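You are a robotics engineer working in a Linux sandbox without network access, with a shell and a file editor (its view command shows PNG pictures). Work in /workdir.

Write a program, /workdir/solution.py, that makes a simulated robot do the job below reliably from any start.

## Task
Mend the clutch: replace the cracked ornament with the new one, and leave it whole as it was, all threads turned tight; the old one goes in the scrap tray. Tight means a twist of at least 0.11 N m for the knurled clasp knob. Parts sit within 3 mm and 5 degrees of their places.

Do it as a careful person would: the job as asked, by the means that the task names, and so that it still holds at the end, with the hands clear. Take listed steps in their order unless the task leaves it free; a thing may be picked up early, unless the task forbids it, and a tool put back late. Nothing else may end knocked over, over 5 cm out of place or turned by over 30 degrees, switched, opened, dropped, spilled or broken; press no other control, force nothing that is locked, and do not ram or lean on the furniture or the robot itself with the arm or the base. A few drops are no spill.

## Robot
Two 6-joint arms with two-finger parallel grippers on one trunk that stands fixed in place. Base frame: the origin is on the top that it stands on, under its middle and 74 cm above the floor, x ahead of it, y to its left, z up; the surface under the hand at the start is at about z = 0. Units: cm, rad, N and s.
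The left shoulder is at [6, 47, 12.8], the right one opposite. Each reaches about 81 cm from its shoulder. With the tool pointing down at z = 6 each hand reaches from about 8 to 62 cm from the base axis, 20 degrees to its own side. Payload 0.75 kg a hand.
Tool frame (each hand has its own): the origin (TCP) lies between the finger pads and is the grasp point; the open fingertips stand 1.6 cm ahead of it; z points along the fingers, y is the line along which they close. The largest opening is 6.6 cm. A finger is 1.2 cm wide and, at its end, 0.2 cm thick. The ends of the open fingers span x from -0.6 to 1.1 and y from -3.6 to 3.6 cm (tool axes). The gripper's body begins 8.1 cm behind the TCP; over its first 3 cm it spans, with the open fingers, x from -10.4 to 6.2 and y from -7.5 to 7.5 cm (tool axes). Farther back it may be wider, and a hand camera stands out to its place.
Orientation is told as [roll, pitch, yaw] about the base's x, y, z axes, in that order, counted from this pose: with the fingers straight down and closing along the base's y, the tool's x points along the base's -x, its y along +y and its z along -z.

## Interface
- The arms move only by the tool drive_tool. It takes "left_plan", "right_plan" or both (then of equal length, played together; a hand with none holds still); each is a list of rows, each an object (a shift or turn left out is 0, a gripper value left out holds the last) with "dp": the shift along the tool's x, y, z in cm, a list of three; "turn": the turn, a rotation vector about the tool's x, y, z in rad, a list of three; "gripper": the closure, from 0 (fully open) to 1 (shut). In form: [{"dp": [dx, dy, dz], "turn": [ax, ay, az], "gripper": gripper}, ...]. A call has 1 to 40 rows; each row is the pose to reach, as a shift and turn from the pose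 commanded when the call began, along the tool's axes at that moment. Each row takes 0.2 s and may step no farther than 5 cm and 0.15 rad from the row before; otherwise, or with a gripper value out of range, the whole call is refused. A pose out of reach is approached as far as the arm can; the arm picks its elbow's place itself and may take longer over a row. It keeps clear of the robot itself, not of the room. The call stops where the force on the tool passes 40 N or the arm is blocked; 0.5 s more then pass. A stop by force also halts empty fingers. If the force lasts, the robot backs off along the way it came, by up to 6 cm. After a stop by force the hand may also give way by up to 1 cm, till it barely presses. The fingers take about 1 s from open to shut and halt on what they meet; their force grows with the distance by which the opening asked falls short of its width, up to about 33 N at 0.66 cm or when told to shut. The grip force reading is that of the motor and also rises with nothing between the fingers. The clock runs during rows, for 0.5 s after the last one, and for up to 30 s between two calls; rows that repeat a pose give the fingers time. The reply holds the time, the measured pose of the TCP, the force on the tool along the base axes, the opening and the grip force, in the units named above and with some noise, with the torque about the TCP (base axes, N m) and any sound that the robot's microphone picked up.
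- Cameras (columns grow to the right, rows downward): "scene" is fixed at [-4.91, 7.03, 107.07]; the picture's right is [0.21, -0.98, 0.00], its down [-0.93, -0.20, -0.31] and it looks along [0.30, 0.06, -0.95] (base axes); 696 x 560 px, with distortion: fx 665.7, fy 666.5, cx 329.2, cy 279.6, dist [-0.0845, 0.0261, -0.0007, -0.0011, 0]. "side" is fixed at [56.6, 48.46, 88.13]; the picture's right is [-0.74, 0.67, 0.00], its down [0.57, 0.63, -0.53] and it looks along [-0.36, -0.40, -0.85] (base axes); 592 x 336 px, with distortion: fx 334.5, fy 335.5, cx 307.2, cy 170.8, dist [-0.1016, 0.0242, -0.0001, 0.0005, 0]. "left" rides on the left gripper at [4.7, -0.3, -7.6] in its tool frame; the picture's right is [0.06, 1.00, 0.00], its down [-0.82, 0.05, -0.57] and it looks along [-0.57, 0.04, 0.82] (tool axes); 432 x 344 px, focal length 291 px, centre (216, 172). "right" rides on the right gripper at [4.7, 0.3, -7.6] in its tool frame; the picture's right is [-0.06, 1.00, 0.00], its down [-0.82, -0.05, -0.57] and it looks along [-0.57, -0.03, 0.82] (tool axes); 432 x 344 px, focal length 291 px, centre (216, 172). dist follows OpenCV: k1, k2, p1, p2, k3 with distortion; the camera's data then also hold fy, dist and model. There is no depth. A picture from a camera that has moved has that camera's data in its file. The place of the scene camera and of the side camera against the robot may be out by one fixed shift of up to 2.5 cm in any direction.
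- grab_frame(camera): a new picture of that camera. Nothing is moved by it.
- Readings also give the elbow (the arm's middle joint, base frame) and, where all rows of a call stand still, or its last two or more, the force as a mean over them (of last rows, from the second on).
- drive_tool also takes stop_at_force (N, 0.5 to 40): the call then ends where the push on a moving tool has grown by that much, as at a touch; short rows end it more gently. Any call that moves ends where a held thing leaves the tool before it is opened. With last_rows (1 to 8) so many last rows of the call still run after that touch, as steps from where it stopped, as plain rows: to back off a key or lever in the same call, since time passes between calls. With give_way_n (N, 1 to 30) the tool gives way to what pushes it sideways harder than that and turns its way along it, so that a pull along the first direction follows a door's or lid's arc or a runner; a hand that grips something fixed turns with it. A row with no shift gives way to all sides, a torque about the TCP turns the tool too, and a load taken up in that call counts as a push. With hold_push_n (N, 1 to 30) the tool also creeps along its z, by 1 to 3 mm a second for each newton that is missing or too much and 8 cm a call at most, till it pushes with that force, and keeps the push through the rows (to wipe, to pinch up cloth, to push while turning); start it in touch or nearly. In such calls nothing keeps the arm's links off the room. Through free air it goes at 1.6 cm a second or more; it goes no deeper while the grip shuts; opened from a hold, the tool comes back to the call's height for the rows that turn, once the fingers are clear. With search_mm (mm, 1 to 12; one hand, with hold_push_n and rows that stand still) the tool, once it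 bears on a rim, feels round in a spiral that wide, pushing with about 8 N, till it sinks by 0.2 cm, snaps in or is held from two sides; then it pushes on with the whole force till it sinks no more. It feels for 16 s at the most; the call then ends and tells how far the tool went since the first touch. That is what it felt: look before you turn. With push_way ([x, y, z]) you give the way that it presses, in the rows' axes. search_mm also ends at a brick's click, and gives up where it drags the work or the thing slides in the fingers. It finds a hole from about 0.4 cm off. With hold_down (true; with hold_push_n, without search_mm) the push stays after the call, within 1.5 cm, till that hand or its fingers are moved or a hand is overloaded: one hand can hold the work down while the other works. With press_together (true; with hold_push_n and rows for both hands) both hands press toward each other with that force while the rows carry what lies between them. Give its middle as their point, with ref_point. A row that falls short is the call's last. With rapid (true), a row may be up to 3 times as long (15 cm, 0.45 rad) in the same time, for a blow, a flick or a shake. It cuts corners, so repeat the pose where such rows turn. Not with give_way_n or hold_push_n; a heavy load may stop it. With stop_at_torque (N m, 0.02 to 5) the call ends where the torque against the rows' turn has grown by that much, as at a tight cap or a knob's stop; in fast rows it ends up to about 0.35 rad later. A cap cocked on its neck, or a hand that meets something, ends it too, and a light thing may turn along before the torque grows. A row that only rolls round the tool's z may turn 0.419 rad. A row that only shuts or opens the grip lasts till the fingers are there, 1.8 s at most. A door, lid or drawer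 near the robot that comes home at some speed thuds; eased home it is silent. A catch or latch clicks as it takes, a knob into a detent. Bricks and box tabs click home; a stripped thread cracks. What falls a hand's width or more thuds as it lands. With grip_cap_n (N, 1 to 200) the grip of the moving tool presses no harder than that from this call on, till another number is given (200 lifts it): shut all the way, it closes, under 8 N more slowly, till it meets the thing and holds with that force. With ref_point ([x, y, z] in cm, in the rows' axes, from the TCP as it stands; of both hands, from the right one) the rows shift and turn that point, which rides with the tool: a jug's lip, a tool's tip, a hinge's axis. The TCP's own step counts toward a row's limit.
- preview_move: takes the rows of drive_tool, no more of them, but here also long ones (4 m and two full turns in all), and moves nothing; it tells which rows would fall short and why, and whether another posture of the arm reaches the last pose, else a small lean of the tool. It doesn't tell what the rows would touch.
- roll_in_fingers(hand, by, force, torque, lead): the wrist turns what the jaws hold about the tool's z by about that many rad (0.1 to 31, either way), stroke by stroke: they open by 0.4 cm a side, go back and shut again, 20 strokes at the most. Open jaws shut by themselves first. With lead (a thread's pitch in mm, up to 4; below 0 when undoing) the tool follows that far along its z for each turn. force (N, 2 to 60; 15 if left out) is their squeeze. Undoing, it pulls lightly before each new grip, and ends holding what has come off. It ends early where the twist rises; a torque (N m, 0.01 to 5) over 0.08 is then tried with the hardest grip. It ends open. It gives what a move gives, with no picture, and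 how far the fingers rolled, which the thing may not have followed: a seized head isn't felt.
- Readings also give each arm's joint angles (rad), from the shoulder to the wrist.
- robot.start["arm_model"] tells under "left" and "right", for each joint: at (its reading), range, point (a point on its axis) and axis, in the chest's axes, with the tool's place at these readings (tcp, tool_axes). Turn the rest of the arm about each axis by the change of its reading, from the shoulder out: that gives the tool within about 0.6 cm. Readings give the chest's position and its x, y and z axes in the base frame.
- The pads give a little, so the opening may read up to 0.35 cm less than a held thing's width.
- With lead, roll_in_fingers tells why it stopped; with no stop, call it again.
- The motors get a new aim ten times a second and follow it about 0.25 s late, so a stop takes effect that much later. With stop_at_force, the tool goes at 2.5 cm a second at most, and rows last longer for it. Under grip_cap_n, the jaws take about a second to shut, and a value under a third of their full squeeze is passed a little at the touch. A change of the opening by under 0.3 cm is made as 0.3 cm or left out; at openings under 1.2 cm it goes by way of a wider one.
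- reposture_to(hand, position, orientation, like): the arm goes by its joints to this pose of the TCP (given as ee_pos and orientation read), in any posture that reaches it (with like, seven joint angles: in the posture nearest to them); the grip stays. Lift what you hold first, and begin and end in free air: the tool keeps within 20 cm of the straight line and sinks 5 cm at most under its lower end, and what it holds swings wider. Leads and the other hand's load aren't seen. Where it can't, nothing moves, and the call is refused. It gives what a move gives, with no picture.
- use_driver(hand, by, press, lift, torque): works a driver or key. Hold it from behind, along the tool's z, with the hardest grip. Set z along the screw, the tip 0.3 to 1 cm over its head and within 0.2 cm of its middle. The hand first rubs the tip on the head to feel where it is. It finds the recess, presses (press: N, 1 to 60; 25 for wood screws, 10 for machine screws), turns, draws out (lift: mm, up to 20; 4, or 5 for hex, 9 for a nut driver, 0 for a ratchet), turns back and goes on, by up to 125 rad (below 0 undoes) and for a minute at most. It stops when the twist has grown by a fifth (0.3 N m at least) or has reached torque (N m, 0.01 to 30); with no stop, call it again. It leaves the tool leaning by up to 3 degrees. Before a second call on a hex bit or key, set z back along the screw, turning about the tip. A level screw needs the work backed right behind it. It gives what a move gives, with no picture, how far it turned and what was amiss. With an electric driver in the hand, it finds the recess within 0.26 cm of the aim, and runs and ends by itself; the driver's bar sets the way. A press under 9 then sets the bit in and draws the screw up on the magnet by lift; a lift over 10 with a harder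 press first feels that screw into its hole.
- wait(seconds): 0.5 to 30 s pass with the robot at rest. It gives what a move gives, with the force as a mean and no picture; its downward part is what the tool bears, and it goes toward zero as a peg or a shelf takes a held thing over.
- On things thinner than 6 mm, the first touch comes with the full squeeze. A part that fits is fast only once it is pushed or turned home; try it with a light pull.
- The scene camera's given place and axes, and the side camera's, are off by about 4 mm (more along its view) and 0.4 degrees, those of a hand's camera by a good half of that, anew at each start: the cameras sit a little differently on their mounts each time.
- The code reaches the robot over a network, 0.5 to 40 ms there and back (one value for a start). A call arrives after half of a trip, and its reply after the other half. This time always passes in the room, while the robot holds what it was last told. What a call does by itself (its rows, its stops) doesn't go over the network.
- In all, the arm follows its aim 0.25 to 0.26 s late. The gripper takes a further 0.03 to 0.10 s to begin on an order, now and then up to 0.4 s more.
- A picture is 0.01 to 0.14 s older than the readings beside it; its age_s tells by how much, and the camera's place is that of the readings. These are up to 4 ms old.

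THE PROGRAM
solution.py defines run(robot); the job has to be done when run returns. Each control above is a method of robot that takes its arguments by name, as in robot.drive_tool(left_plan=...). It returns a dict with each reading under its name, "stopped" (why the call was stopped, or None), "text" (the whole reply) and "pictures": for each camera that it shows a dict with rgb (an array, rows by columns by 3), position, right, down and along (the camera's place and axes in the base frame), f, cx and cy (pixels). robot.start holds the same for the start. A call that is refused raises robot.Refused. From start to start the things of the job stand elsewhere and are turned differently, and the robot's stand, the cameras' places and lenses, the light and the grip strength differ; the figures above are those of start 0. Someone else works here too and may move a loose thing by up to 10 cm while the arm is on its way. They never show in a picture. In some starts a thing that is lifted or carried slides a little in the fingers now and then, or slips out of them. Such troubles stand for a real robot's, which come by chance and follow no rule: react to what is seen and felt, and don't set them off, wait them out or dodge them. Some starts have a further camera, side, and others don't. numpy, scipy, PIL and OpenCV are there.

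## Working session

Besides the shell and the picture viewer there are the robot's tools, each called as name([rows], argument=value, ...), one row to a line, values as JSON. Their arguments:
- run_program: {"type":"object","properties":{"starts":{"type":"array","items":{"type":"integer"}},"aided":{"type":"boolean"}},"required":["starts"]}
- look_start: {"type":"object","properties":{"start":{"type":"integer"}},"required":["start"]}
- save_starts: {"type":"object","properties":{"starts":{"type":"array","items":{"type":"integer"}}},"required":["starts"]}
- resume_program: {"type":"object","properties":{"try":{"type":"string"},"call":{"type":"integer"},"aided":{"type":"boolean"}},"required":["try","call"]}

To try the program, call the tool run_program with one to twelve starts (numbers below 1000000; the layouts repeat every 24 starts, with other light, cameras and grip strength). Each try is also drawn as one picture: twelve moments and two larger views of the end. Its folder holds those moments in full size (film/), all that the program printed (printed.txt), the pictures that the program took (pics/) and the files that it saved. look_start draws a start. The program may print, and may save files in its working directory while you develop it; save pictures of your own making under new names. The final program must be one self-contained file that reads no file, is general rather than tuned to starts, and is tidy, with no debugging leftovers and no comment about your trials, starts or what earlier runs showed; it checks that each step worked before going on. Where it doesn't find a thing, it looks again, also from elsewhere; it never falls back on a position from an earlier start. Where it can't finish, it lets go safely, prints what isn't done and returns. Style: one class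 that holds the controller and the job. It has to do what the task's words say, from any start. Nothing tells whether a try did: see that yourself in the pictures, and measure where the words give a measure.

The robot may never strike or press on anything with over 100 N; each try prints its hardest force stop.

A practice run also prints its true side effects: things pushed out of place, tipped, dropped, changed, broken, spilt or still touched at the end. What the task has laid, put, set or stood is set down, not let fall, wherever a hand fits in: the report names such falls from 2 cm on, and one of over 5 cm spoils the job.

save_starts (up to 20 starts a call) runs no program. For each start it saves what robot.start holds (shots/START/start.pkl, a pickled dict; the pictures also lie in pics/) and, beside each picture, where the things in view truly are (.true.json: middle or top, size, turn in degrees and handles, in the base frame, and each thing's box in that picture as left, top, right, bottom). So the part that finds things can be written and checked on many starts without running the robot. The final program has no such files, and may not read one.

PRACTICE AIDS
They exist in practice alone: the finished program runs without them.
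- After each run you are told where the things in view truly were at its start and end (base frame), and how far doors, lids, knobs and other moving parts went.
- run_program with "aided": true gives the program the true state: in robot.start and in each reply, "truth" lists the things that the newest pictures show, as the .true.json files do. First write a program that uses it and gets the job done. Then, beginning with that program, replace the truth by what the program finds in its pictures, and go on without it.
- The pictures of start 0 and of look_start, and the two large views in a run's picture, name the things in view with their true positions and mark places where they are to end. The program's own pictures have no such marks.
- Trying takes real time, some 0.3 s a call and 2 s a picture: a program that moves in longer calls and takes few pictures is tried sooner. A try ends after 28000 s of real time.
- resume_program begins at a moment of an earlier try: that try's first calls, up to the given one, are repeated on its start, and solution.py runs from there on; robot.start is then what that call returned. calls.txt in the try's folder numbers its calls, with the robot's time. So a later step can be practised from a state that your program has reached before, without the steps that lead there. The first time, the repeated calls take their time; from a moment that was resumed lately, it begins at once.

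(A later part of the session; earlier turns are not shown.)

```bash
cd /workdir; sed -n 850,1220p src/main.py
```

```text
            self.calibrate(arm)

    def face(self, arm, point, distance, turn=0.0, steep=False):
        """Point the hand's camera at a point, from about `turn` off the arm's own direction."""
        held = apply(arm.mount, (0, -distance * (0.3 if steep else 0.08), distance))

        def wish(yaw):
            return -0.6 * abs(yaw - bearing(arm, point) - turn) - 3 * lean * steep

        for leans in ((-0.2, 0, 0.2, 0.4, 0.6)[not steep:], (-0.45, -0.2)):
            choices = []
            for lean in leans:
                choices.append((*self.choose_yaw(arm, point, lean, held, wish=wish), lean))
            merit, yaw, lean = max(choices)
            if merit > -np.inf:
                return self.travel(arm, hand_pose(point, yaw, lean, held))
        raise RuntimeError(f'the {arm.name} hand cannot look there')

    # Seeing from afar

    def fixed_view(self, camera, height):
        """A fresh map of the work area at a height, from a fixed camera."""
        picture = self.grab(camera)
        return overhead(picture, pose(self.skew) @ camera_pose(picture), (25, 0, height), 48, 0.15)

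    def hand_view(self, arm, point, height):
        """A fresh map round a point at a height, from a hand's camera."""
        return overhead(self.grab(arm.name), self.tool(arm) @ arm.mount, (*point[:2], arm.floor + height), 26, 0.15)

    def views(self, height, near):
        """One map after another: from the fixed cameras, then from the hands, near a point first."""
        self.park(*self.arms)
        for camera in self.cameras:
            yield self.fixed_view(camera, height)
        lookouts = np.array(list(product((8, 22, 38), (-27, -9, 9, 27), [height])))
        for point in sorted(lookouts, key=lambda point: norm((point - near)[:2])):
            arm = next((arm for arm in self.arms if arm.part), self.nearest(point))
            self.use(arm)
            try:
                self.face(arm, point, 30)
            except RuntimeError:
                continue
            yield self.hand_view(arm, point, height)

    def search(self, name, height, near, detect):
        """What `detect` first makes out on one map after another."""
        for view in self.views(height, (20, 0, 0) if near is None else near):
            found = detect(view)
            if found is not None:
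                return found
        raise RuntimeError(f'the {name} is not to be seen')

    def find(self, part):
        """Look for a part on the table, or on the clutch if it has fallen, and note its place."""
        def detect(view):
            points = patches(view, part)
            on_stud = hidden(points, view.eye, raised(self.clutch, -1)[:3, 3], (4, 4, 6))
            on_holder = box_distance(points, self.clutch, (*HOLDER_HALF, 50)) < -0.3
            points = points[~on_stud & ~on_holder & (norm(points, axis=1) < 65)]
            return min(points, key=lambda point: 0 if part.place is None else norm(point - part.place), default=None)

        if part.fell:
            self.park(*self.arms)
            view = self.fixed_view('scene', PLATE_HEIGHT + TOP + HALF_HEIGHT)
            for point in patches(view, part, grounds=('pink', 'wood')):
                x, y, _ = abs(apply(inv(self.clutch), point))
                if PLATE_X + 0.5 < x < HALF_LENGTH and y < HALF_WIDTH:
                    part.place = point
                    return
        part.place = self.search(part.name, HALF_HEIGHT, part.place, detect)

    def find_tray(self):
        self.tray = self.search('tray', TRAY_RIM, None if self.tray is None else self.tray[:3, 3], tray_on)

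    def map_table(self):
        """Map the bare table and the things of paper that stand on it."""
        self.park(*self.arms)
        table = self.fixed_view('scene', 0)
        paper = cv2.morphologyEx(coloured(table, 'paper'), cv2.MORPH_OPEN, disc(table, 1.0))
        bare = cv2.morphologyEx(coloured(table, 'wood'), cv2.MORPH_CLOSE, disc(table, 0.3))
        table.from_paper, table.room = depth(table, 1 - paper) - depth(table, paper), depth(table, bare)
        self.table = table

    def free_spot(self, part, giver, taker, enough):
        """A place on the bare table, near the clutch and with enough room round it, for a part to wait.

        It suits the arm and lean that put the part there and, if possible, those that are to take it up.
        """
        points = self.table.points[::14, ::14].reshape(-1, 3) + (0, 0, giver[0].floor + HALF_HEIGHT)
        room = self.look_up(self.table.room, points)
        for other in (self.knob, self.old, self.new):
            if other is not part and other.place is not None:
                room = np.minimum(room, norm((points - other.place)[:, :2], axis=1) - 2)
        room = np.minimum(room, box_distance(points, self.tray, (*TRAY_HALF, 50)))
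        reach = norm((points - taker[0].points[0])[:, :2], axis=1)
        merits = (np.minimum(room, enough) - 0.15 * norm((points - self.clutch[:3, 3])[:, :2], axis=1)
                  - 0.3 * np.maximum(abs(reach - 36) - 10, 0))
        for users, point in product(([giver, taker], [giver]), points[np.argsort(-merits)[:300]]):
            if all(self.choose_yaw(arm, point, lean, part.grip, 4.5)[0] > 1.4 - abs(lean) for arm, lean in users):
                return point
        raise RuntimeError('there is no free place on the table')

    # Seeing from close by

    def calibrate(self, arm):
        """Find the camera's place on the hand, the joints' offsets and the clutch's place."""
        self.open_to(arm, FULL_OPENING)
        mount_doubt = spread((0.15, 0.15, 0.3), 0.004)
        fingers = self.fit_fingers(arm, mount_doubt)
        if fingers.share < 0.92:  # they may stand against the dark floor
            self.face(arm, self.clutch[:3, 3], 24)
            fingers = max(fingers, self.fit_fingers(arm, mount_doubt), key=lambda fit: fit.hits)
        if fingers.share > 0.65:
            arm.mount, mount_doubt = nudged(arm.mount, fingers.x), fingers.covariance + spread(0.03, 0.001)
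        prior = block_diag(spread(0.012, 0.05), mount_doubt, spread((3, 3, 0.5), (0.003, 0.003, 0.2)))
        good = 0
        for turn, distance in ((0, 24), (1.0, 19), (-1.0, 19), (0.5, 27), (-0.5, 22), (1.5, 22)):
            self.face(arm, self.clutch[:3, 3], distance, turn)
            good += self.watch_clutch(arm) if good else self.first_sight(arm, prior)
            if good == 3:
                arm.floor = arm.clutch[2, 3] - PLATE_HEIGHT
                return
        arm.clutch = None
        raise RuntimeError(f'the {arm.name} camera does not make out the clutch')

    def fit_fingers(self, arm, prior):
        """Fit a change of the camera's place on the hand to the open fingertips."""
        picture = self.grab(arm.name)
        image = -channels(picture).max(0) / 8
        fits = [fit_edges(picture, image, finger_edges, lambda x: inv(nudged(arm.mount, x)), prior, (16, 8, 4, 2, 2),
                          np.r_[shift, 0, 0, 0])
                for shift in [(0, 0, 0), *product((-0.2, 0.2), (-0.2, 0.2), (-0.3, 0.3))]]
        return max(fits, key=lambda fit: fit.hits)

    def fit_clutch(self, arm, picture, clutch, prior, widths, start=None):
        """Fit changes of the joint offsets, the camera's place and the clutch's pose to a picture."""
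        _, green, blue = channels(picture)
        outlines = [project(picture, apply(inv(arm.mount), finger(side, self.opening(arm)))) for side in (-1, 1)]
        fingers = cv2.dilate(cv2.fillPoly(0 * blue, np.int32(outlines), 1), np.ones((7, 7)))
        angles = self.angles(arm) + arm.offsets

        def usable(points, pixels):
            clear = sample(fingers, pixels) == 0
            if arm.part:
                middle = apply(inv(arm.mount), arm.held[:3, 3])
                clear &= ~hidden(points, np.zeros(3), middle, arm.part.width / 2 + 0.3)
            return clear

        def place(x):
            return inv(forward(arm, angles + x[:6]) @ nudged(arm.mount, x[6:12])) @ nudged(clutch, x[12:])

        return fit_edges(picture, (blue - green) / 8, clutch_edges, place, prior, widths, start, usable)

    def adopt(self, arm, clutch, fit):
        """Take over a fit of the clutch if it is a good one, and tell whether it was."""
        if fit.share < 0.6 or fit.hits < 35:
            return False
        arm.offsets = arm.offsets + fit.x[:6]
        arm.mount = nudged(arm.mount, fit.x[6:12])
        arm.clutch = self.clutch = nudged(clutch, fit.x[12:])
        arm.doubt = fit.covariance
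        return True

    def first_sight(self, arm, prior):
        """Make out the clutch with an arm whose wrist may still be off by several degrees."""
        self.gains.pop(arm.name, None)
        self.gains[arm.name] = colour_gains(self.grab(arm.name), self.clutch[:3, 3])
        picture, tries = self.grab(arm.name), []
        yaw = np.arctan2(self.clutch[1, 0], self.clutch[0, 0])
        for roll, pitch, flip in product((0, -0.06, 0.06), (0, -0.06, 0.06), (0, np.pi)):
            offsets, clutch = np.array([0, 0, 0, roll, pitch, 0]), pose(self.clutch[:3, 3], (0, 0, yaw + flip))
            camera = forward(arm, self.angles(arm) + arm.offsets + offsets) @ arm.mount
            view = overhead(picture, camera, apply(clutch, (0, 0, TOP)), 18, 0.15)
            change = inv(clutch) @ clutch_on(view, yaw + flip + np.linspace(-0.2, 0.2, 11), -np.inf)
            start = np.r_[offsets, np.zeros(6), change[:3, 3], turn_of(change)]
            tries.append((clutch, self.fit_clutch(arm, picture, clutch, prior, (8, 5, 3, 2, 2), start)))
        return self.adopt(arm, *max(tries, key=lambda entry: entry[1].hits * entry[1].share))

    def watch_clutch(self, arm, picture=None, touched=False):
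        """Bring the clutch's pose up to date; it has some play in its holder."""
        picture = picture or self.grab(arm.name)
        play = spread(0.25, 0.015) if touched else spread(0.04, 0.002)
        prior = arm.doubt + block_diag(np.zeros((12, 12)), play)
        fits = [self.fit_clutch(arm, picture, arm.clutch, prior, widths)
                for widths in ((4, 3, 2, 2), (12, 8, 5, 3, 2, 2), (24, 16, 8, 5, 3, 2, 2))]
        return self.adopt(arm, arm.clutch, max(fits, key=lambda fit: fit.hits))

    def fit_part(self, arm, picture, part, guess, prior):
        """Fit a part's pose in the tool frame, from a guess at it; gives its frame, a score and if it is good."""
        red, green, blue = channels(picture)
        image = 40 * (red - blue) / (red + blue + 30) if part is self.knob else ((green + blue) / 2 - red) / 6

        def usable(points, _pixels):
            return abs(apply(arm.mount, points)[:, 1]) < (self.opening(arm) / 2 - 0.05 if arm.part else np.inf)

        def place(x):
            return inv(arm.mount) @ nudged(guess, x)

        fits = [fit_edges(picture, image, lambda eye: part_edges(part, eye), place, prior, widths, usable=usable)
                for widths in ((5, 3, 2, 2), (16, 10, 6, 4, 2, 2), (30, 20, 10, 6, 4, 2, 2))]
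        fit = max(fits, key=lambda fit: fit.hits)
        found = SimpleNamespace(frame=nudged(guess, fit.x), score=fit.hits + len(fit.miss), share=fit.share,
                                good=fit.share > 0.45 and fit.hits > 25)
        eye = inv(place(fit.x))[:3, 3]
        if part is self.knob and -0.94 < eye[2] / norm(eye) < -0.5:
            found.score += 70 if hole_contrast(picture, place(fit.x)) > 1.5 else -70
        if part is self.new:
            starts = [np.r_[fit.x[:3] + nearer * eye / 10,
                            turn_of(pose(turn=tilt * guess[1, :3]) @ pose(turn=(0, 0, spin * STONE_STEP)))]
                      for nearer in (-0.3, 0, 0.3) for spin in np.arange(-0.5, 0.5, 1 / 16)
                      for tilt in (np.arange(-0.6, 0.65, 0.1) if arm.part else [0])]
            fit = fit_stones(picture, image, place, prior + spread(0, (0, 0, 1)), starts)
            found.score += 4 * fit.hits
            if fit.share > 0.55 and fit.hits > 10:
                found.frame, found.good = nudged(guess, fit.x), True
            elif arm.part:
                found.good = False
        return found

    def watch_held(self, arm, picture):
        """Measure anew how the part sits in the fingers; the ornaments swivel between them."""
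        if arm.part is self.new:
            found = self.fit_part(arm, picture, arm.part, arm.held, spread(0.3, 0.2))
        else:
            found = self.fit_part(arm, picture, arm.part, arm.gripped, spread(0.2, 0.01))
        if found.good:
            arm.held = found.frame
        return found.good

    def watch_both(self, arm, touched=False):
        """Measure the held part and the clutch in one picture; tells whether both were made out."""
        picture = self.grab(arm.name)
        return self.watch_held(arm, picture) & self.watch_clutch(arm, picture, touched)

    def fit_resting(self, arm, picture, part, guess, leaning=False):
        """Fit the pose of a part that lies on the table; if it stands and leans on nothing, it stands straight."""
        rock = 0.4 if leaning else 0.002 if guess[2, 2] > 0.9 else 0.06
        axes = np.kron(np.eye(2), guess[:3, :3])
        prior = axes.T @ spread((0.4, 0.4, 0.25), (rock, rock, 0.3)) @ axes
        found = self.fit_part(arm, picture, part, inv(self.tool(arm)) @ guess, prior)
        found.frame = self.tool(arm) @ found.frame
        return found

    def spot(self, arm, part):
        """Note where and which way up a part lies; tells whether it was seen.

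        The first look takes in the surroundings; the second is from above, where the outlines differ most.
        """
        scores = 20.0 * (np.arange(len(part.rests)) == 0)
        turn = next(part.turns)
        for distance, steep in ((20, False), (14, True)):
            on_clutch = part.place[2] > PLATE_HEIGHT / 2
            ground = arm.floor + (PLATE_HEIGHT + TOP if on_clutch else TRAY_FLOOR * self.in_tray(part.place))
            expected = np.r_[part.place[:2], ground + HALF_HEIGHT]
            self.face(arm, expected, distance, turn, steep)
            picture = self.grab(arm.name)
            view = overhead(picture, self.tool(arm) @ arm.mount, expected, 14, 0.08)
            point = min(patches(view, part, expected), key=lambda point: norm(point - expected), default=None)
            if point is None:
                return False
            guesses = [pose((*point[:2], ground)) @ rest for rest in part.rests]
            fits = [self.fit_resting(arm, picture, part, guess) for guess in guesses]
            scores += [fit.score for fit in fits]
            found = fits[scores.argmax()]
            if steep and not found.good:
                found = self.fit_resting(arm, picture, part, raised(guesses[scores.argmax()], 0.3), True)
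            part.rest, part.place = found.frame, found.frame[:3, 3]
        return found.good

    def stays(self, arm, part):
        """Measure a spotted part's place anew; tells whether it still lies there."""
        found = self.fit_resting(arm, self.grab(arm.name), part, part.rest)
        if found.share < 0.25 or norm((found.frame - part.rest)[:2, 3]) > 0.8:
            return False
        part.rest, part.place = found.frame, found.frame[:3, 3]
        return True

    def height_on_stud(self, arm, part):
        """How high above its seat a part sits on the stud or askew on its tip, or None if it is not seen there."""
        seated = 0.2, spread((0.05, 0.05, 0.3), 0.01), 0.5
        perched = STUD_LENGTH + HALF_HEIGHT - part.seat - 2 * part.bore, spread(0.3, 0.3), 1.0
        for turn, guesses in ((0, [seated]), (0.8, [seated, perched])):
            self.face(arm, self.seat(arm, part)[:3, 3], 15, turn)
            picture = self.grab(arm.name)
            for height, prior, tolerance in guesses * self.watch_clutch(arm, picture, True):
                guess = inv(self.tool(arm)) @ self.seat(arm, part, height)
                found = self.fit_part(arm, picture, part, guess, prior)
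                miss = (inv(guess) @ found.frame)[:3, 3]
                if found.good and norm(miss[:2]) < tolerance:
                    return height + miss[2]
        return None

    # Handling

    def seat(self, arm, part, height=0.0):
        """The pose of a part on the stud, `height` above its seat."""
        return arm.clutch @ pose((0, 0, part.seat + height))

    def goal(self, part):
        """Where a part is to end."""
        return apply(self.tray, (0, 0, HALF_HEIGHT)) if part is self.old else apply(self.clutch, (0, 0, part.seat))

    def reach_table(self, arm, part, target):
        """Put the open fingers round a spotted part; tells whether it is still there."""
        expected = part.place
        self.travel(arm, raised(target, 3))
        self.settle(arm, raised(target, 3), 0.3)
        if not self.stays(arm, part):
            return False
        self.settle(arm, pose(part.place - expected) @ raised(target, 1))
        self.slide(arm, apply(inv(target), expected), pose(part.place), 0, 0.12, 0.4)
        return self.stays(arm, part)

    def pick_up(self, arm, part, lean):
        """Take a part off the table and lift it a little; tells whether the hand now has it.

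        A part that has moved is only looked up; an overturned one is taken to open ground and turned toward standing.
        """
        self.use(arm)
        self.open_to(arm, FULL_OPENING)
        expected = part.place
        if not self.spot(arm, part):
            raise RuntimeError(f'the {part.name} is not where it was')
        if norm((part.place - expected)[:2]) > 3 or not self.plan(part, [part.place], [arm], [lean]):
            return False
        standing = part.rest[2, 2] > 0.9 or part is self.old and part.rest[2, 2] < -0.9
        righting = None if standing else self.righting_grip(arm, part)
        target, release = righting or (self.grip_pose(arm, part, part.place, lean), lean)
        if not self.reach_table(arm, part, target):
            self.shift(arm, 3)
            return False
        self.grasp(arm, part, pose(part.place) if standing else part.rest)
        self.shift(arm, 3)
        self.leeway = 0.0
        if not standing:
            self.set_aside(arm, release)
        elif part is not self.old and not self.watch_held(arm, self.grab(arm.name)):
            raise RuntimeError(f'the {part.name} does not sit well in the fingers')
        return standing

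    def hover(self, arm, point, lean):
        """Bring the held part to just above a point."""
        target = raised(self.grip_pose(arm, arm.part, point, lean, arm.held[:3, 3]), 3.5)
        self.travel(arm, target)
        self.settle(arm, target, 0.4)

    def put_down(self, arm, point):
        """Lower the held part till it rests at the point below it, let go and rise."""
        part = arm.part
        self.slide(arm, arm.held[:3, 3], pose(point), -1.5, 0.4, 0.4)
        frame = self.tool(arm) @ arm.held
        if frame[2, 2] < 0.5:
            self.shift(arm, 0, -1.5 * frame[:2, 2])  # on its rim: roll it on toward its foot
        part.place = frame[:3, 3]
        self.open_to(arm, part.width + 1.6)
        self.shift(arm, 5)

    def set_aside(self, arm, lean=None, then=None):
        """Put the held part on a free place, standing unless another lean is asked for, for the plan `then`."""
        room = 7 if lean is None else 12  # one that does not stand may roll
        if lean is None:
            lean = np.clip(np.arctan2(-arm.gripped[0, 2], -arm.gripped[2, 2]), *LOWEST_LEANS)
        point = self.free_spot(arm.part, (arm, lean), (then.arm, then.lean) if then else (self.turner, 0), room)
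        self.hover(arm, point, lean)
        self.put_down(arm, point)

    def fetch(self, part, arms, leans=LEANS):
        """Pick a part off the table in a way that suits its goal, if need be by way of a free place."""
        self.leeway = 0.0
        for _ in range(14):
            plan = self.plan(part, [part.place, self.goal(part)], arms, leans)
```

```bash
cd /workdir; sed -n 1220,1545p src/main.py
```

```text
            plan = self.plan(part, [part.place, self.goal(part)], arms, leans)
            first = plan or self.plan(part, [part.place], self.arms)
            if not first:  # it may have rolled against something
                self.leeway += 0.5
                if self.leeway > 1.5:
                    break
            elif self.pick_up(first.arm, part, first.lean):
                if plan:
                    return plan
                self.set_aside(first.arm, then=self.plan(part, [self.goal(part)], arms, leans))
        raise RuntimeError(f'no arm can take the {part.name} there')

    def reach_stud(self, arm, part, lean, height=0.0):
        """Put the open fingers round a part that sits on the stud."""
        self.open_to(arm, FULL_OPENING)
        origin = self.seat(arm, part, height)
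        target = self.grip_pose(arm, part, origin[:3, 3], lean)
        self.travel(arm, raised(target, 3))
        if not self.watch_clutch(arm, touched=True):
            raise RuntimeError('the clutch is not made out from close by')
        self.settle(arm, pose((self.seat(arm, part, height) - origin)[:3, 3]) @ raised(target, 1.2))
        self.watch_clutch(arm)
        if not self.slide(arm, part.grip, self.seat(arm, part, height), 0):
            raise RuntimeError(f'the fingers do not get round the {part.name}')

    def lift_off(self, arm):
        """Draw the held part off the stud; tells whether it came, without the clutch."""
        middle, resting = arm.held[:3, 3], arm.clutch
        start = self.foot(arm)[2] + HALF_HEIGHT
        for rise in (0.6, STUD_LENGTH + HALF_HEIGHT + 0.9 - start):
            risen = self.slide(arm, middle, resting, start + rise, 0.15)
            picture = self.grab(arm.name)
            self.watch_held(arm, picture)
            doubtful = not self.watch_clutch(arm, picture, True) and arm.part is self.knob
            if not risen or doubtful or (arm.clutch - resting)[2, 3] > 0.5 * rise:
                self.slide(arm, middle, resting, start - 0.1, 0.2)
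                self.watch_clutch(arm, touched=True)
                return False
        arm.on_stud = False
        return True

    def take_off(self, part, height):
        """Get an ornament off the stud and into a hand that can take it to its goal; returns the plan."""
        start = apply(self.clutch, (0, 0, part.seat + height))
        plan = self.plan(part, [start, self.goal(part)], self.arms) if height < 0.6 else None
        first = plan or self.plan(part, [start], self.arms)
        if not first:
            raise RuntimeError(f'no arm can take the {part.name}')
        self.use(first.arm)
        self.reach_stud(first.arm, part, first.lean, height)
        self.grasp(first.arm, part, self.seat(first.arm, part, height))
        if not self.lift_off(first.arm):
            raise RuntimeError(f'the {part.name} sticks on the stud')
        if plan:
            return plan
        self.set_aside(first.arm, then=self.plan(part, [self.goal(part)], self.arms))
        return self.fetch(part, self.arms)

    def offer(self, arm, yaw, lean):
        """Lower the held part onto the stud till it rests there."""
        part = arm.part

        def target(rise):
            middle = self.seat(arm, part, STUD_LENGTH + HALF_HEIGHT - part.seat + rise)[:3, 3]
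            frame = hand_pose(middle, yaw, lean, arm.held[:3, 3])
            held = inv(arm.clutch) @ frame @ arm.held
            askew = np.cross(held[:3, 2], (0, 0, 1))
            if part is self.new:
                askew[2] = -np.angle(complex(*held[:2, 0]) ** 12) / 12
            return pose(middle, arm.clutch[:3, :3] @ askew) @ pose(-middle) @ frame

        def look(touched=False):
            if not self.watch_both(arm, touched):
                raise RuntimeError(f'the {part.name} and the stud are not made out')
            if (inv(arm.gripped) @ arm.held)[2, 2] < np.cos(0.3):
                raise RuntimeError(f'the {part.name} has swivelled in the fingers')
            return apply(arm.held, (0, 0, -HALF_HEIGHT))

        self.travel(arm, target(3))
        for _ in range(4):
            look(True)
            self.settle(arm, target(1.8))
            self.slide(arm, look(), arm.clutch, STUD_LENGTH + 0.35)
            foot = look()
            self.centre(arm, foot, arm.clutch, 0.06)
            self.slide(arm, foot, arm.clutch, STUD_LENGTH - 0.5, 0.1, 0.18)
            foot = look(True)
            arm.on_stud = self.caught(arm)
            if arm.on_stud:
                return
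            self.slide(arm, foot, arm.clutch, STUD_LENGTH + 1, 1.0, 0.4)
        raise RuntimeError(f'the {part.name} does not go onto the stud')

    def caught(self, arm):
        """Whether the stud has entered the part that was lowered onto it.

        The knob's distance from the camera is uncertain, but the height at which it rests is not.
        """
        foot = self.foot(arm)
        if arm.part is self.new:
            return foot[2] < STUD_LENGTH - 0.25 and norm(foot[:2]) < 0.3
        ray = (inv(arm.clutch) @ self.tool(arm) @ (arm.held - arm.mount))[:3, 3]
        astray = norm((foot + ray * (self.knob.seat + THREAD_LENGTH - HALF_HEIGHT - foot[2]) / ray[2])[:2])
        if 0.18 < astray < 0.4:
            arm.gripped = pose((arm.held - arm.mount)[:3, 3] * (STUD_LENGTH - foot[2]) / ray[2]) @ arm.held
        return astray <= 0.18

    # Turning the knob

    def regrip(self, arm, angle, offset=0.1):
        """Open, roll the wrist to an angle and grip the knob again, `offset` off the tool's axis."""
        grip = (offset, 0, self.knob.grip[2])
        seat = self.seat(arm, self.knob, np.clip(self.undone / THREAD_ANGLE, 0, 1) * THREAD_LENGTH)
        self.open_to(arm, self.knob.width + 1.6)
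        self.roll(arm, angle)
        if abs(apply(inv(seat) @ self.tool(arm), grip)[2]) > 0.25:
            self.slide(arm, grip, seat, 0, 0.2)
        self.centre(arm, grip, seat, 0.11)
        self.grasp(arm, self.knob, seat)

    def stroke(self, arm, angle, step=0.4, **options):
        """Turn the gripped knob by rolling the wrist to an angle; tells whether it got there."""
        before = self.angles(arm)[5]
        free = self.roll(arm, angle, step, **options)
        self.undone += self.angles(arm)[5] - before
        return free

    def start_thread(self, arm, yaw):
        """Set the held knob on the stud and turn it in, till a light pull shows that it has taken."""
        for _ in range(3):
            self.offer(arm, yaw, 0)
            self.undone = THREAD_ANGLE
            self.shift(arm, -0.15)
            self.stroke(arm, max(arm.command[5] - np.pi, -WRIST_ROLL), 0.15, stop_at_torque=0.1)
            if not self.lift_off(arm):
                return
        raise RuntimeError('the thread does not take the knob')

    def tighten(self, arm):
        """Turn the knob on by small steps; returns the twist that it took, less the wrist's own."""
        self.open_to(arm, self.knob.width + 1.6)
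        self.roll(arm, 1.0)
        drag = np.mean([self.roll(arm, 0.95 - 0.05 * count) * self.twist(arm) for count in range(6)])
        self.regrip(arm, arm.command[5], 0.3)
        twists = [0.0]
        for _ in range(16):
            self.stroke(arm, arm.command[5] - 0.05)
            twists.append(self.twist(arm) - drag)
            borne = np.convolve(twists, (0.5, 0.5)).max()
            if borne > AMPLY_TIGHT or twists[-1] < borne - 0.1:
                break
        return borne

    def screw_home(self, arm):
        """Turn the knob in till it bears well over the twist that counts as tight."""
        wanted = AMPLY_TIGHT
        while self.undone > -0.4 * THREAD_ANGLE:
            self.regrip(arm, WRIST_ROLL)
            step = 0.4 if self.undone > 2 * WRIST_ROLL + 3 else 0.14
            if not self.stroke(arm, -WRIST_ROLL, step, stop_at_torque=0.1):
                wanted = max(wanted - 0.015, TIGHT)
                if self.tighten(arm) > wanted:
                    return
        self.undone = THREAD_ANGLE
        raise RuntimeError('the knob does not turn tight')

    # The job

    def survey(self, again):
        if again:
            self.cameras.reverse()
        self.map_table()
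        seen = self.clutch = self.search('clutch', PLATE_HEIGHT + TOP, None, clutch_on)
        arm = self.turner = self.nearest(self.clutch[:3, 3])
        self.find_tray()
        self.use(arm)
        self.skew = np.clip((arm.clutch - seen)[:3, 3] * (1, 1, 0), -3, 3)
        self.tray = pose(self.skew) @ self.tray
        self.table.points += self.skew

    def take_knob_off(self, again):
        knob, arm = self.knob, self.turner
        self.use(arm)
        if again and self.undone > THREAD_ANGLE and self.height_on_stud(arm, knob) is None:
            self.find(knob)
            return
        self.reach_stud(arm, knob, 0, min(self.undone / THREAD_ANGLE, 1) * THREAD_LENGTH)
        broadside = WRIST_ROLL - (WRIST_ROLL - arm.command[5]) % np.pi  # the last stroke ends with this good view
        if self.undone < 0.5:
            self.regrip(arm, arm.command[5] - 0.3, 0.3)
            self.stroke(arm, arm.command[5] + 0.6, 0.1)
        else:
            self.regrip(arm, arm.command[5])
        while self.undone < THREAD_ANGLE + 1.5 or not self.lift_off(arm):
            if self.undone > 2 * THREAD_ANGLE:
                self.undone = THREAD_ANGLE
                raise RuntimeError('the knob does not come off')
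            self.regrip(arm, -WRIST_ROLL)
            self.stroke(arm, WRIST_ROLL if self.undone + 2 * WRIST_ROLL < THREAD_ANGLE + 1 else broadside)
        self.set_aside(arm)

    def scrap_old_ornament(self, again):
        old, arm = self.old, self.turner
        self.use(arm)
        height = self.height_on_stud(arm, old) if again and old.place is not None else 0.0
        if height is None:
            self.find_tray()
            self.find(old)
            if self.in_tray(old.place):
                if not old.fell:
                    return
                old.fell = False  # one try at setting it down properly
            plan = self.fetch(old, self.arms)
        else:
            plan = self.take_off(old, height)
        arm = plan.arm
        for margin in (1.2, 1.6, 2.0, 2.4):
            point = np.r_[self.tray[:2, 3], arm.floor + TRAY_FLOOR + HALF_HEIGHT]
            self.hover(arm, point, plan.lean)
            if self.over_tray(arm, margin):
                break
            self.find_tray()
        else:
            raise RuntimeError('the tray does not keep still')
        self.put_down(arm, point)
        self.face(arm, point, 22)
        if not any(self.in_tray(point) for point in patches(self.hand_view(arm, point, TRAY_FLOOR + HALF_HEIGHT), old)):
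            raise RuntimeError('the cracked ornament is not seen in the tray')

    def in_tray(self, points, margin=0.5):
        return box_distance(points, self.tray, (*TRAY_HALF, 50)) < -margin

    def over_tray(self, arm, margin):
        """Whether the hand's camera sees the tray within a margin of where it should be."""
        view = self.hand_view(arm, self.tray[:3, 3], TRAY_RIM)
        inside = self.in_tray(view.points, margin)
        outside = self.in_tray(view.points, -margin - 2) & ~self.in_tray(view.points, -margin)
        red, wood = coloured(view, 'red'), coloured(view, 'wood')
        amiss = (wood & inside | red & outside) & (view.tints[..., 2] > -0.7)
        return red[inside].mean() > 0.1 and not cv2.erode(amiss, disc(view, 0.3)).any()

    def fit_new_ornament(self, again):
        new, arm, height = self.new, self.turner, None
        if again and new.place is not None:
            self.use(arm)
            height = self.height_on_stud(arm, new)
        if height is None:
            self.find(new)
            plan = self.fetch(new, self.arms)
        elif height > 0.6:
            plan = self.take_off(new, height)
        else:
            return
        arm = plan.arm
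        self.offer(arm, plan.yaws[1], plan.lean)
        self.slide(arm, apply(arm.held, (0, 0, -HALF_HEIGHT)), arm.clutch, -0.5, 0.15)
        self.open_to(arm, new.width + 1.6)
        self.shift(arm, 4)
        height = self.height_on_stud(arm, new)
        if height is None or height > 0.4:
            raise RuntimeError('the new ornament is not seen on its seat')

    def put_knob_on(self, again):
        knob, arm = self.knob, self.turner
        self.use(arm)
        height = self.height_on_stud(arm, knob) if again else None
        if height is not None and self.undone >= THREAD_ANGLE:  # the thread is not known to have taken it
            self.take_knob_off(False)
            height = None
        if height is None:
            if again or knob.place is None:
                self.find(knob)
            plan = self.fetch(knob, [arm], [0])
            self.start_thread(arm, plan.yaws[1])
        else:
            self.undone = max(self.undone, 0)
            self.reach_stud(arm, knob, 0, height)
        self.screw_home(arm)
        self.open_to(arm, FULL_OPENING)
        self.shift(arm, 4)
        height = self.height_on_stud(arm, knob)
        if self.undone > 2 * np.pi and (height is None or height > 0.25):
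            self.take_knob_off(False)
            raise RuntimeError('the knob jammed on its thread')

    def let_go(self):
        """Get both hands empty and clear of the work without dropping anything."""
        for arm in self.arms:
            try:
                if arm.part and not arm.on_stud:
                    self.set_aside(arm)
            except RuntimeError as trouble:
                print(f'{trouble}.')
            try:
                if arm.part:
                    self.put_down(arm, (self.tool(arm) @ arm.held)[:3, 3] * (1, 1, 0))
                self.open_to(arm, FULL_OPENING)
                self.park(arm)
            except RuntimeError as trouble:
                print(f'{trouble}.')

    def mend(self):
        steps = [('find the clutch and the tray', self.survey),
                 ('take the knob off', self.take_knob_off),
                 ('put the cracked ornament in the tray', self.scrap_old_ornament),
                 ('fit the new ornament', self.fit_new_ornament),
                 ('screw the knob on tight', self.put_knob_on)]
        failures = 0
        while steps and failures < 10:
            try:
                steps[0][1](failures > 0)
                steps, failures = steps[1:], 0
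            except (RuntimeError, ValueError) as trouble:
                print(f'Could not {steps[0][0]}: {trouble}.')
                failures += 1
                self.let_go()
                if failures % 3 == 0:
                    for arm in self.arms:
                        arm.clutch = None
        self.let_go()
        print('Not done: ' + '; '.join(name for name, _ in steps) + '.' if steps else 'The clutch is mended.')


def run(robot):
    ClutchMender(robot).mend()
```

```bash
cd /workdir; ls runs | tail -30; cat dev/tr.sh; grep -n -i "could not\|slip\|reach that far" runs/053_start172/printed.txt runs/053_start174/printed.txt runs/053_start177/printed.txt | cut -c1-220
```

```text
046_start154
047_start149
048_start149
049_start149
050_start149
051_start149
052_start155
052_start156
052_start157
052_start158
052_start159
052_start160
052_start161
052_start162
052_start163
052_start164
052_start173
052_start175
053_start160
053_start165
053_start166
053_start167
053_start168
053_start169
053_start170
053_start171
053_start172
053_start174
053_start176
053_start177
#!/bin/bash
# tr.sh RUN from to : trace lines whose first call number is within the range
awk -v a=$2 -v b=$3 '{s=$0; sub(/^ */,"",s); if (match(s,/^\[[0-9]+-[0-9]+/)) {split(substr(s,2,RLENGTH-1),q,"-"); n=q[2]} if (n>=a && n<=b) print s}' /workdir/runs/$1/trace.txt | grep -v "plan(\|park(\|use(\|grip_pose\|watch_both\|travel(\|face(" | sed 's/ sd \[[^]]*\]//; s/ -> None//' | cut -c1-${4:-230}
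runs/053_start172/printed.txt:1:Could not fit the new ornament: the right arm does not reach that far.
runs/053_start172/printed.txt:3:Could not screw the knob on tight: the knob slipped out of the fingers.
runs/053_start172/printed.txt:5:Could not screw the knob on tight: the knob slipped out of the fingers.
runs/053_start172/printed.txt:7:Could not screw the knob on tight: the knob slipped out of the fingers.
runs/053_start172/printed.txt:9:Could not screw the knob on tight: the knob slipped out of the fingers.
runs/053_start174/printed.txt:2:Could not screw the knob on tight: the knob slipped out of the fingers.
runs/053_start174/printed.txt:4:Could not screw the knob on tight: the knob slipped out of the fingers.
runs/053_start177/printed.txt:2:Could not take the knob off: the knob slipped out of the fingers.
runs/053_start177/printed.txt:4:Could not screw the knob on tight: the knob slipped out of the fingers.
```

```bash
cd /workdir; cat src/debug.py; cat dev/pic.py
```

```text
# ================================================================ development wrapper
import pickle, sys, time, traceback
import builtins
TRACE = open('trace.txt', 'w')
def tr(*a): builtins.print(*a, file=TRACE, flush=True)
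def print(*a): builtins.print(*a); tr(*a)
np.set_printoptions(precision=2, suppress=True, linewidth=200)
class Spy:
    def __init__(s, robot): s.r = robot; s.start = robot.start; s.Refused = robot.Refused; s.log = [('start', {}, robot.start)]; s.truth = {}; s.note(robot.start); s.t = 0
    def note(s, rep):
        for t in rep.get('truth', []):
            if 'centre' in t: s.truth[t['name']] = t
        s.t = rep.get('time', getattr(s, 't', 0))
    def __getattr__(s, name):
        def call(**k):
            rep = getattr(s.r, name)(**k); s.log.append((name, k, rep)); s.note(rep)
            if rep.get('stopped') or any('reach' in key or 'sound' in key or 'hear' in key for key in rep): (tr if 'torque grew' in str(rep.get('stopped')) else print)('      !!', len(s.log) - 1 - s.__dict__.get('extra', 0), name, rep.get('stopped'), [(key[:60], rep[key]) for key in rep if 'reach' in key or 'sound' in key or 'hear' in key])
            return rep
        return call
def brief(v):
    if isinstance(v, SimpleNamespace):
        if hasattr(v, 'name'): return v.name
        return '{' + ' '.join(f'{k}={brief(x)}' for k, x in vars(v).items() if k not in ('covariance', 'tints', 'points', 'x')) + '}'
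    if isinstance(v, np.ndarray): return f'T{v[:3, 3]}z{np.degrees(v[:2, 2]).round(1)}' if v.shape == (4, 4) else str(v) if v.size < 8 else '..'
    if isinstance(v, dict): return '..'
    if isinstance(v, (list, tuple)): return '[' + ','.join(brief(x) for x in v) + ']'
    if isinstance(v, (float, np.floating)): return f'{v:.2f}'
    return '..' if callable(v) else str(v)
FITS = []
_fit = fit_edges; _fs = fit_stones
def fit_edges(*a, **k):
    f = _fit(*a, **k); FITS.append(f); return f
def fit_stones(*a, **k):
    f = _fs(*a, **k); FITS[:] = [f]; return f
QUIET = set('play goal fit_resting angles tool opening grab holds drive follow move shift clearance look_up choose_yaw broadside aloft seat make_arm fit_clutch adopt fit_part views steer open_to twist load ease foot nearest in_tray roll fixed_view hand_view'.split())
LEVEL = [0]; SNAPS = {}
def trace(name, fn):
    def w(self, *a, **k):
        n = len(self.robot.log); LEVEL[0] += 1; del FITS[:]; out = 'RAISED'
        arm = a[0] if a and hasattr(a[0], 'mount') else None
        if name.startswith(('watch', 'spot', 'stays', 'first')) and arm is not None: self.robot.log.append(('state', {'name': name}, {'state': pickle.dumps(arm), 'args': brief(a[1:])})); self.robot.extra = getattr(self.robot, '__dict__').get('extra', 0) + 1
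        n -= self.robot.__dict__.get('extra', 0) - (1 if name.startswith(('watch', 'spot', 'stays', 'first')) and arm is not None else 0)
        if LEVEL[0] <= 4 and n - 1 not in SNAPS: SNAPS[n - 1] = pickle.dumps({k: v for k, v in vars(self).items() if k not in ('robot', 'table')} | {'reading': {k: v for k, v in self.reading.items() if k != 'pictures'}})
        try:
            out = fn(self, *a, **k); return out
        finally:
            LEVEL[0] -= 1; s = ''; r = self.reading; T = self.robot.truth
            if name.startswith(('watch', 'spot', 'stays', 'first', 'height')) and FITS:
                f = max(FITS, key=lambda f: f.hits); s += f' hits {f.hits:.0f} share {f.share:.2f}'
            if name in ('watch_clutch', 'first_sight') and arm.clutch is not None: s += f' clutch {brief(arm.clutch)} sd {np.sqrt(np.diag(arm.doubt))[12:15]}'
            if name in ('spot', 'stays') and out is True:
                tn = {'knob': 'knurled clasp knob', 'new ornament': 'ornament'}.get(a[1].name, a[1].name); s += f' rest {a[1].place} axis {a[1].rest[:3, 2]}' + (f' TRUE {T[tn]["centre"]} tilt {T[tn]["tilt"]}' if tn in T else '')
            if name == 'calibrate': s += f' dq {np.degrees(arm.offsets)} floor {arm.floor:.2f}'
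            if name in ('watch_held', 'watch_clutch', 'slide', 'stroke', 'grasp', 'centre') and arm.part and arm.clutch is not None:
                rel = inv(arm.clutch) @ self.tool(arm) @ arm.held
                if name == 'watch_held': s += f' held {brief(arm.held)}'
                tn = {'knob': 'knurled clasp knob', 'new ornament': 'ornament'}.get(arm.part.name, arm.part.name)
                if norm(rel[:2, 3]) < 3:
                    s += f' rel {(self.tool(arm) @ arm.held - arm.clutch)[:3, 3]} tilt {np.degrees(np.arccos(min(rel[2, 2], 1))):.1f}'
                    if tn in T and 'box clutch' in T and 'truth' in r: s += f' TRUE {np.array(T[tn]["centre"]) - T["box clutch"]["centre"] - (0, 0, 4.1)} tilt {T[tn]["tilt"]} yaw {T[tn]["yaw"]} cl {T["box clutch"]["centre"]} {T["box clutch"]["tilt"]}'
                elif tn in T and 'truth' in r: s += f' TRUE {T[tn]["centre"]} tilt {T[tn]["tilt"]}'
            if name in ('stroke', 'grasp'): s += f' undone {self.undone:.1f} tw {self.twist(arm):.2f} open {self.opening(arm)} F {r[arm.name + "_contact_force"]} M {r[arm.name + "_moment"]}'
            if name == 'settle': s += f' miss {(self.tool(arm) - a[1])[:3, 3]} {np.degrees(turn_of(inv(a[1]) @ self.tool(arm)))}'
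            m = len(self.robot.log) - self.robot.__dict__.get('extra', 0)
            if out == 'RAISED' if isinstance(out, str) else name != 'centre' or sys._getframe(1).f_code.co_name != 'slide': (print if name == 'tighten' else tr)(f'{"  " * LEVEL[0]}[{n}-{m - 1} t{self.robot.t:.0f}] {name}({",".join(brief(x) for x in a)}) -> {brief(out)}{s}')
    return w
for _n, _f in list(vars(ClutchMender).items()):
    if callable(_f) and not _n.startswith('_') and _n not in QUIET: setattr(ClutchMender, _n, trace(_n, _f))
def run(robot):
    spy = Spy(robot); t = time.time(); job = None
    try:
        if 'RESUME' in globals():
            job = ClutchMender.__new__(ClutchMender); job.robot = spy; vars(job).update(pickle.load(open(f'/workdir/runs/{RESUME[0]}/job.pkl', 'rb')))
            if len(RESUME) > 1: vars(job).update(pickle.loads(pickle.load(open(f'/workdir/runs/{RESUME[0]}/snaps.pkl', 'rb'))[RESUME[1]]))
            fresh = ClutchMender(SimpleNamespace(start=pickle.load(open(f'/workdir/runs/{RESUME[0]}/log.pkl', 'rb'))[0][2])); spy.log[0] = ('start', {}, fresh.reading)
            for key in ('old', 'new', 'knob'): vars(getattr(job, key)).update({k: v for k, v in vars(getattr(fresh, key)).items() if k != 'place'})
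        else: job = ClutchMender(spy)
        (experiment if 'experiment' in globals() else ClutchMender.mend)(job)
    except Exception: tr(traceback.format_exc()); builtins.print("CRASH", traceback.format_exc()[-400:])
    print('real', round(time.time() - t), 'cpu', round(time.process_time()), 'sim', spy.t)
    pickle.dump(SNAPS, open('snaps.pkl', 'wb')); pickle.dump(spy.log, open('log.pkl', 'wb'))
    if job: pickle.dump({k: v for k, v in vars(job).items() if k != 'robot'}, open('job.pkl', 'wb'))
import sys,pickle,numpy as np,cv2
ims=[]
for spec in sys.argv[1:]:
    run,calls=spec.split(':')
    L=[e for e in pickle.load(open(f'/workdir/runs/{run}/log.pkl','rb')) if e[0]!='state']
    if '-' in calls: a,b=map(int,calls.split('-')); idx=[i for i in range(a,min(b+1,len(L))) if L[i][0]=='grab_frame']
    else: idx=list(map(int,calls.split(',')))
    for i in idx:
        for n,p in L[i][2]['pictures'].items():
            im=cv2.resize(p['rgb'],(432,344))[...,::-1].copy(); cv2.putText(im,f'{run[-6:]} {i} {n}',(3,14),0,0.5,(255,0,0),1); ims.append(im)
ims+= [np.zeros_like(ims[0])]*(-len(ims)%3)
cv2.imwrite('/tmp/m.png',np.vstack([np.hstack(ims[i:i+3]) for i in range(0,len(ims),3)]))
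```

```bash
cd /workdir; cat runs/053_start172/printed.txt | cut -c1-200; dev/tr.sh 053_start172 300 400 210
```

```text
Could not fit the new ornament: the right arm does not reach that far.
      !! 348 drive_tool stopped in row 4 (left hand): the held thing left the tool; the commanded pose is now the measured one []
Could not screw the knob on tight: the knob slipped out of the fingers.
      !! 391 drive_tool stopped in row 4 (left hand): the held thing left the tool; the commanded pose is now the measured one []
Could not screw the knob on tight: the knob slipped out of the fingers.
      !! 514 drive_tool stopped in row 6 (left hand): the held thing left the tool; the commanded pose is now the measured one []
Could not screw the knob on tight: the knob slipped out of the fingers.
      !! 558 drive_tool stopped in row 6 (left hand): the held thing left the tool; the commanded pose is now the measured one [('heard', 'thud')]
Could not screw the knob on tight: the knob slipped out of the fingers.
      [696-710 t936] tighten(left) -> 0.24
The clutch is mended.
real 831 cpu 65 sim 946.4
[299-305 t386] slide(left,[0.22 0.01 1.86],T[24.2   4.56 12.01]z[0.1 0.3],2.20,0.10,0.18) -> True rel [-0.03  0.02  3.16] tilt 0.3 TRUE [-0.1 -0.1  3.1] tilt 1 yaw -150.0 cl [24.0, 5.0, 8.0] 0
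[307-306 t386] watch_held(left,..) -> True hits 17 share 0.79 held T[0.22 0.   0.86]z[-0.4  0. ] rel [-0.04  0.02  3.16] tilt 0.5 TRUE [-0.1 -0.1  3.1] tilt 1 yaw -150.0 cl [24.0, 5.0, 8.0] 0
[307-306 t386] watch_clutch(left,..,True) -> True hits 138 share 0.96 clutch T[24.25  4.59 12.02]z[0.3 0.3] rel [-0.09 -0.01  3.14] tilt 0.3 TRUE [-0.1 -0.1  3.1] tilt 1 yaw -150.0 cl [24.0, 5.0, 8.0] 0
[307-306 t386] caught(left) -> True
[276-306 t386] offer(left,0.04,0)
[307-316 t394] slide(left,[0.22 0.   1.86],T[24.25  4.59 12.02]z[0.3 0.3],-0.50,0.15) -> False rel [0.09 0.04 1.07] tilt 0.6 TRUE [0.1 0.  1. ] tilt 1 yaw -149.0 cl [24.0, 5.0, 8.0] 0
[321-320 t400] watch_clutch(left,..,True) -> True hits 113 share 0.97 clutch T[24.22  4.56 12.01]z[ 0.2 -0.2]
[319-320 t400] height_on_stud(left,new ornament) -> 0.04 hits 17 share 0.67
[236-320 t400] fit_new_ornament(True)
[322-329 t411] spot(left,knob) -> True hits 56 share 0.70 rest [12.64  7.01  0.95] axis [-0.  0.  1.] TRUE [12.4, 7.2, 1.0] tilt 0
[334-336 t424] settle(left,T[12.54  7.02  4.8 ]z[-0.  0.],0.30) miss [-0.08 -0.01  0.08] [ 0.28 -0.15  0.08]
[337-337 t424] stays(left,knob) -> True hits 60 share 0.75 rest [12.81  7.05  1.18] axis [-0.  0.  1.] TRUE [12.4, 7.2, 1.0] tilt 0
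[338-339 t425] settle(left,T[12.71  7.06  3.03]z[-0.  0.]) miss [0.13 0.   0.06] [-0.26  0.03 -0.12]
[340-343 t428] slide(left,[0.1  0.   0.85],T[12.81  7.05  1.18]z[0. 0.],0,0.12,0.40) -> True
[344-344 t428] stays(left,knob) -> True hits 63 share 0.79 rest [12.83  7.04  1.08] axis [-0.  0.  1.] TRUE [12.4, 7.2, 1.0] tilt 0
[330-344 t428] reach_table(left,knob,T[12.54  7.02  1.8 ]z[-0.  0.]) -> True
[345-345 t430] grasp(left,knob,T[12.83  7.04  1.08]z[0. 0.]) TRUE [12.3, 7.3, 1.0] tilt 1 undone 44.4 tw 0.00 open 2.29 F [0.5, 1.7, 1.0] M [-0.08, -0.03, 0.0]
[348-347 t431] watch_held(left,..) -> True hits 41 share 0.84 held T[0.03 0.   1.06]z[-0.1  0.2] TRUE [12.2, 7.9, 2.9] tilt 1
[321-347 t431] pick_up(left,knob,0) -> True
[321-347 t431] fetch(knob,[left],[0]) -> {arm=left lean=0 yaws=[-3.20,0.03]}
!! 348 drive_tool stopped in row 4 (left hand): the held thing left the tool; the commanded pose is now the measured one []
[348-349 t435] offer(left,0.03,0) -> RAISED
[348-349 t435] start_thread(left,0.03) -> RAISED
[321-349 t435] put_knob_on(False) -> RAISED
Could not screw the knob on tight: the knob slipped out of the fingers.
[350-354 t445] let_go()
[357-356 t449] watch_clutch(left,..,True) -> True hits 121 share 0.99 clutch T[24.18  4.46 12.01]z[ 0.  -0.1]
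[359-358 t452] watch_clutch(left,..,True) -> True hits 173 share 0.97 clutch T[24.22  4.53 11.99]z[0.4 0.2]
[355-358 t452] height_on_stud(left,knob) hits 173 share 0.97
[361-361 t456] search(knob,1.00,[12.31  7.71  0.  ],..) -> [13.43  3.53  1.  ]
[359-361 t456] find(knob)
[363-369 t468] spot(left,knob) -> True hits 74 share 0.93 rest [13.39  3.93  0.92] axis [-0.05  0.06 -1.  ] TRUE [13.1, 4.2, 1.0] tilt 170
[370-369 t468] righting_grip(left,knob) -> [T[13.14  4.56  2.08]z[  8.5 -20.6],0.95]
[375-375 t482] settle(left,T[13.14  4.56  5.08]z[  8.5 -20.6],0.30) miss [-0.29  0.01  0.07] [-0.38  0.44 -0.1 ]
[376-376 t482] stays(left,knob) -> True hits 71 share 0.89 rest [13.42  4.09  0.33] axis [-0.1   0.08 -0.99] TRUE [13.1, 4.2, 1.0] tilt 170
[377-377 t483] settle(left,T[13.17  4.73  2.49]z[  8.5 -20.6]) miss [ 0.08 -0.05 -0.02] [-0.15 -0.22  0.45]
[378-387 t490] slide(left,[0.18 0.01 1.34],T[13.42  4.09  0.33]z[0. 0.],0,0.12,0.40) -> True
[388-388 t490] stays(left,knob) -> True hits 69 share 0.86 rest [13.41  4.05  0.52] axis [-0.13  0.05 -0.99] TRUE [13.1, 4.2, 1.0] tilt 170
[370-388 t490] reach_table(left,knob,T[13.14  4.56  2.08]z[  8.5 -20.6]) -> True
[389-389 t491] grasp(left,knob,T[13.41  4.05  0.52]z[-7.7  3. ]) TRUE [13.2, 4.2, 1.0] tilt 170 undone 44.4 tw 0.05 open 2.38 F [-1.8, -1.8, 4.1] M [0.09, -0.04, 0.08]
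[391-390 t493] free_spot(knob,[left,0.95],[left,0],12) -> [10.62 21.87  0.83]
!! 391 drive_tool stopped in row 4 (left hand): the held thing left the tool; the commanded pose is now the measured one []
[391-392 t497] hover(left,[10.62 21.87  0.83],0.95) -> RAISED
[391-392 t497] set_aside(left,0.95) -> RAISED
[362-392 t497] pick_up(left,knob,0) -> RAISED
[362-392 t497] fetch(knob,[left],[0]) -> RAISED
[355-392 t497] put_knob_on(True) -> RAISED
Could not screw the knob on tight: the knob slipped out of the fingers.
[393-397 t509] let_go()
[400-399 t513] watch_clutch(left,..,True) -> True hits 120 share 0.98 clutch T[24.21  4.53 12.05]z[ 0.2 -0.2]
```

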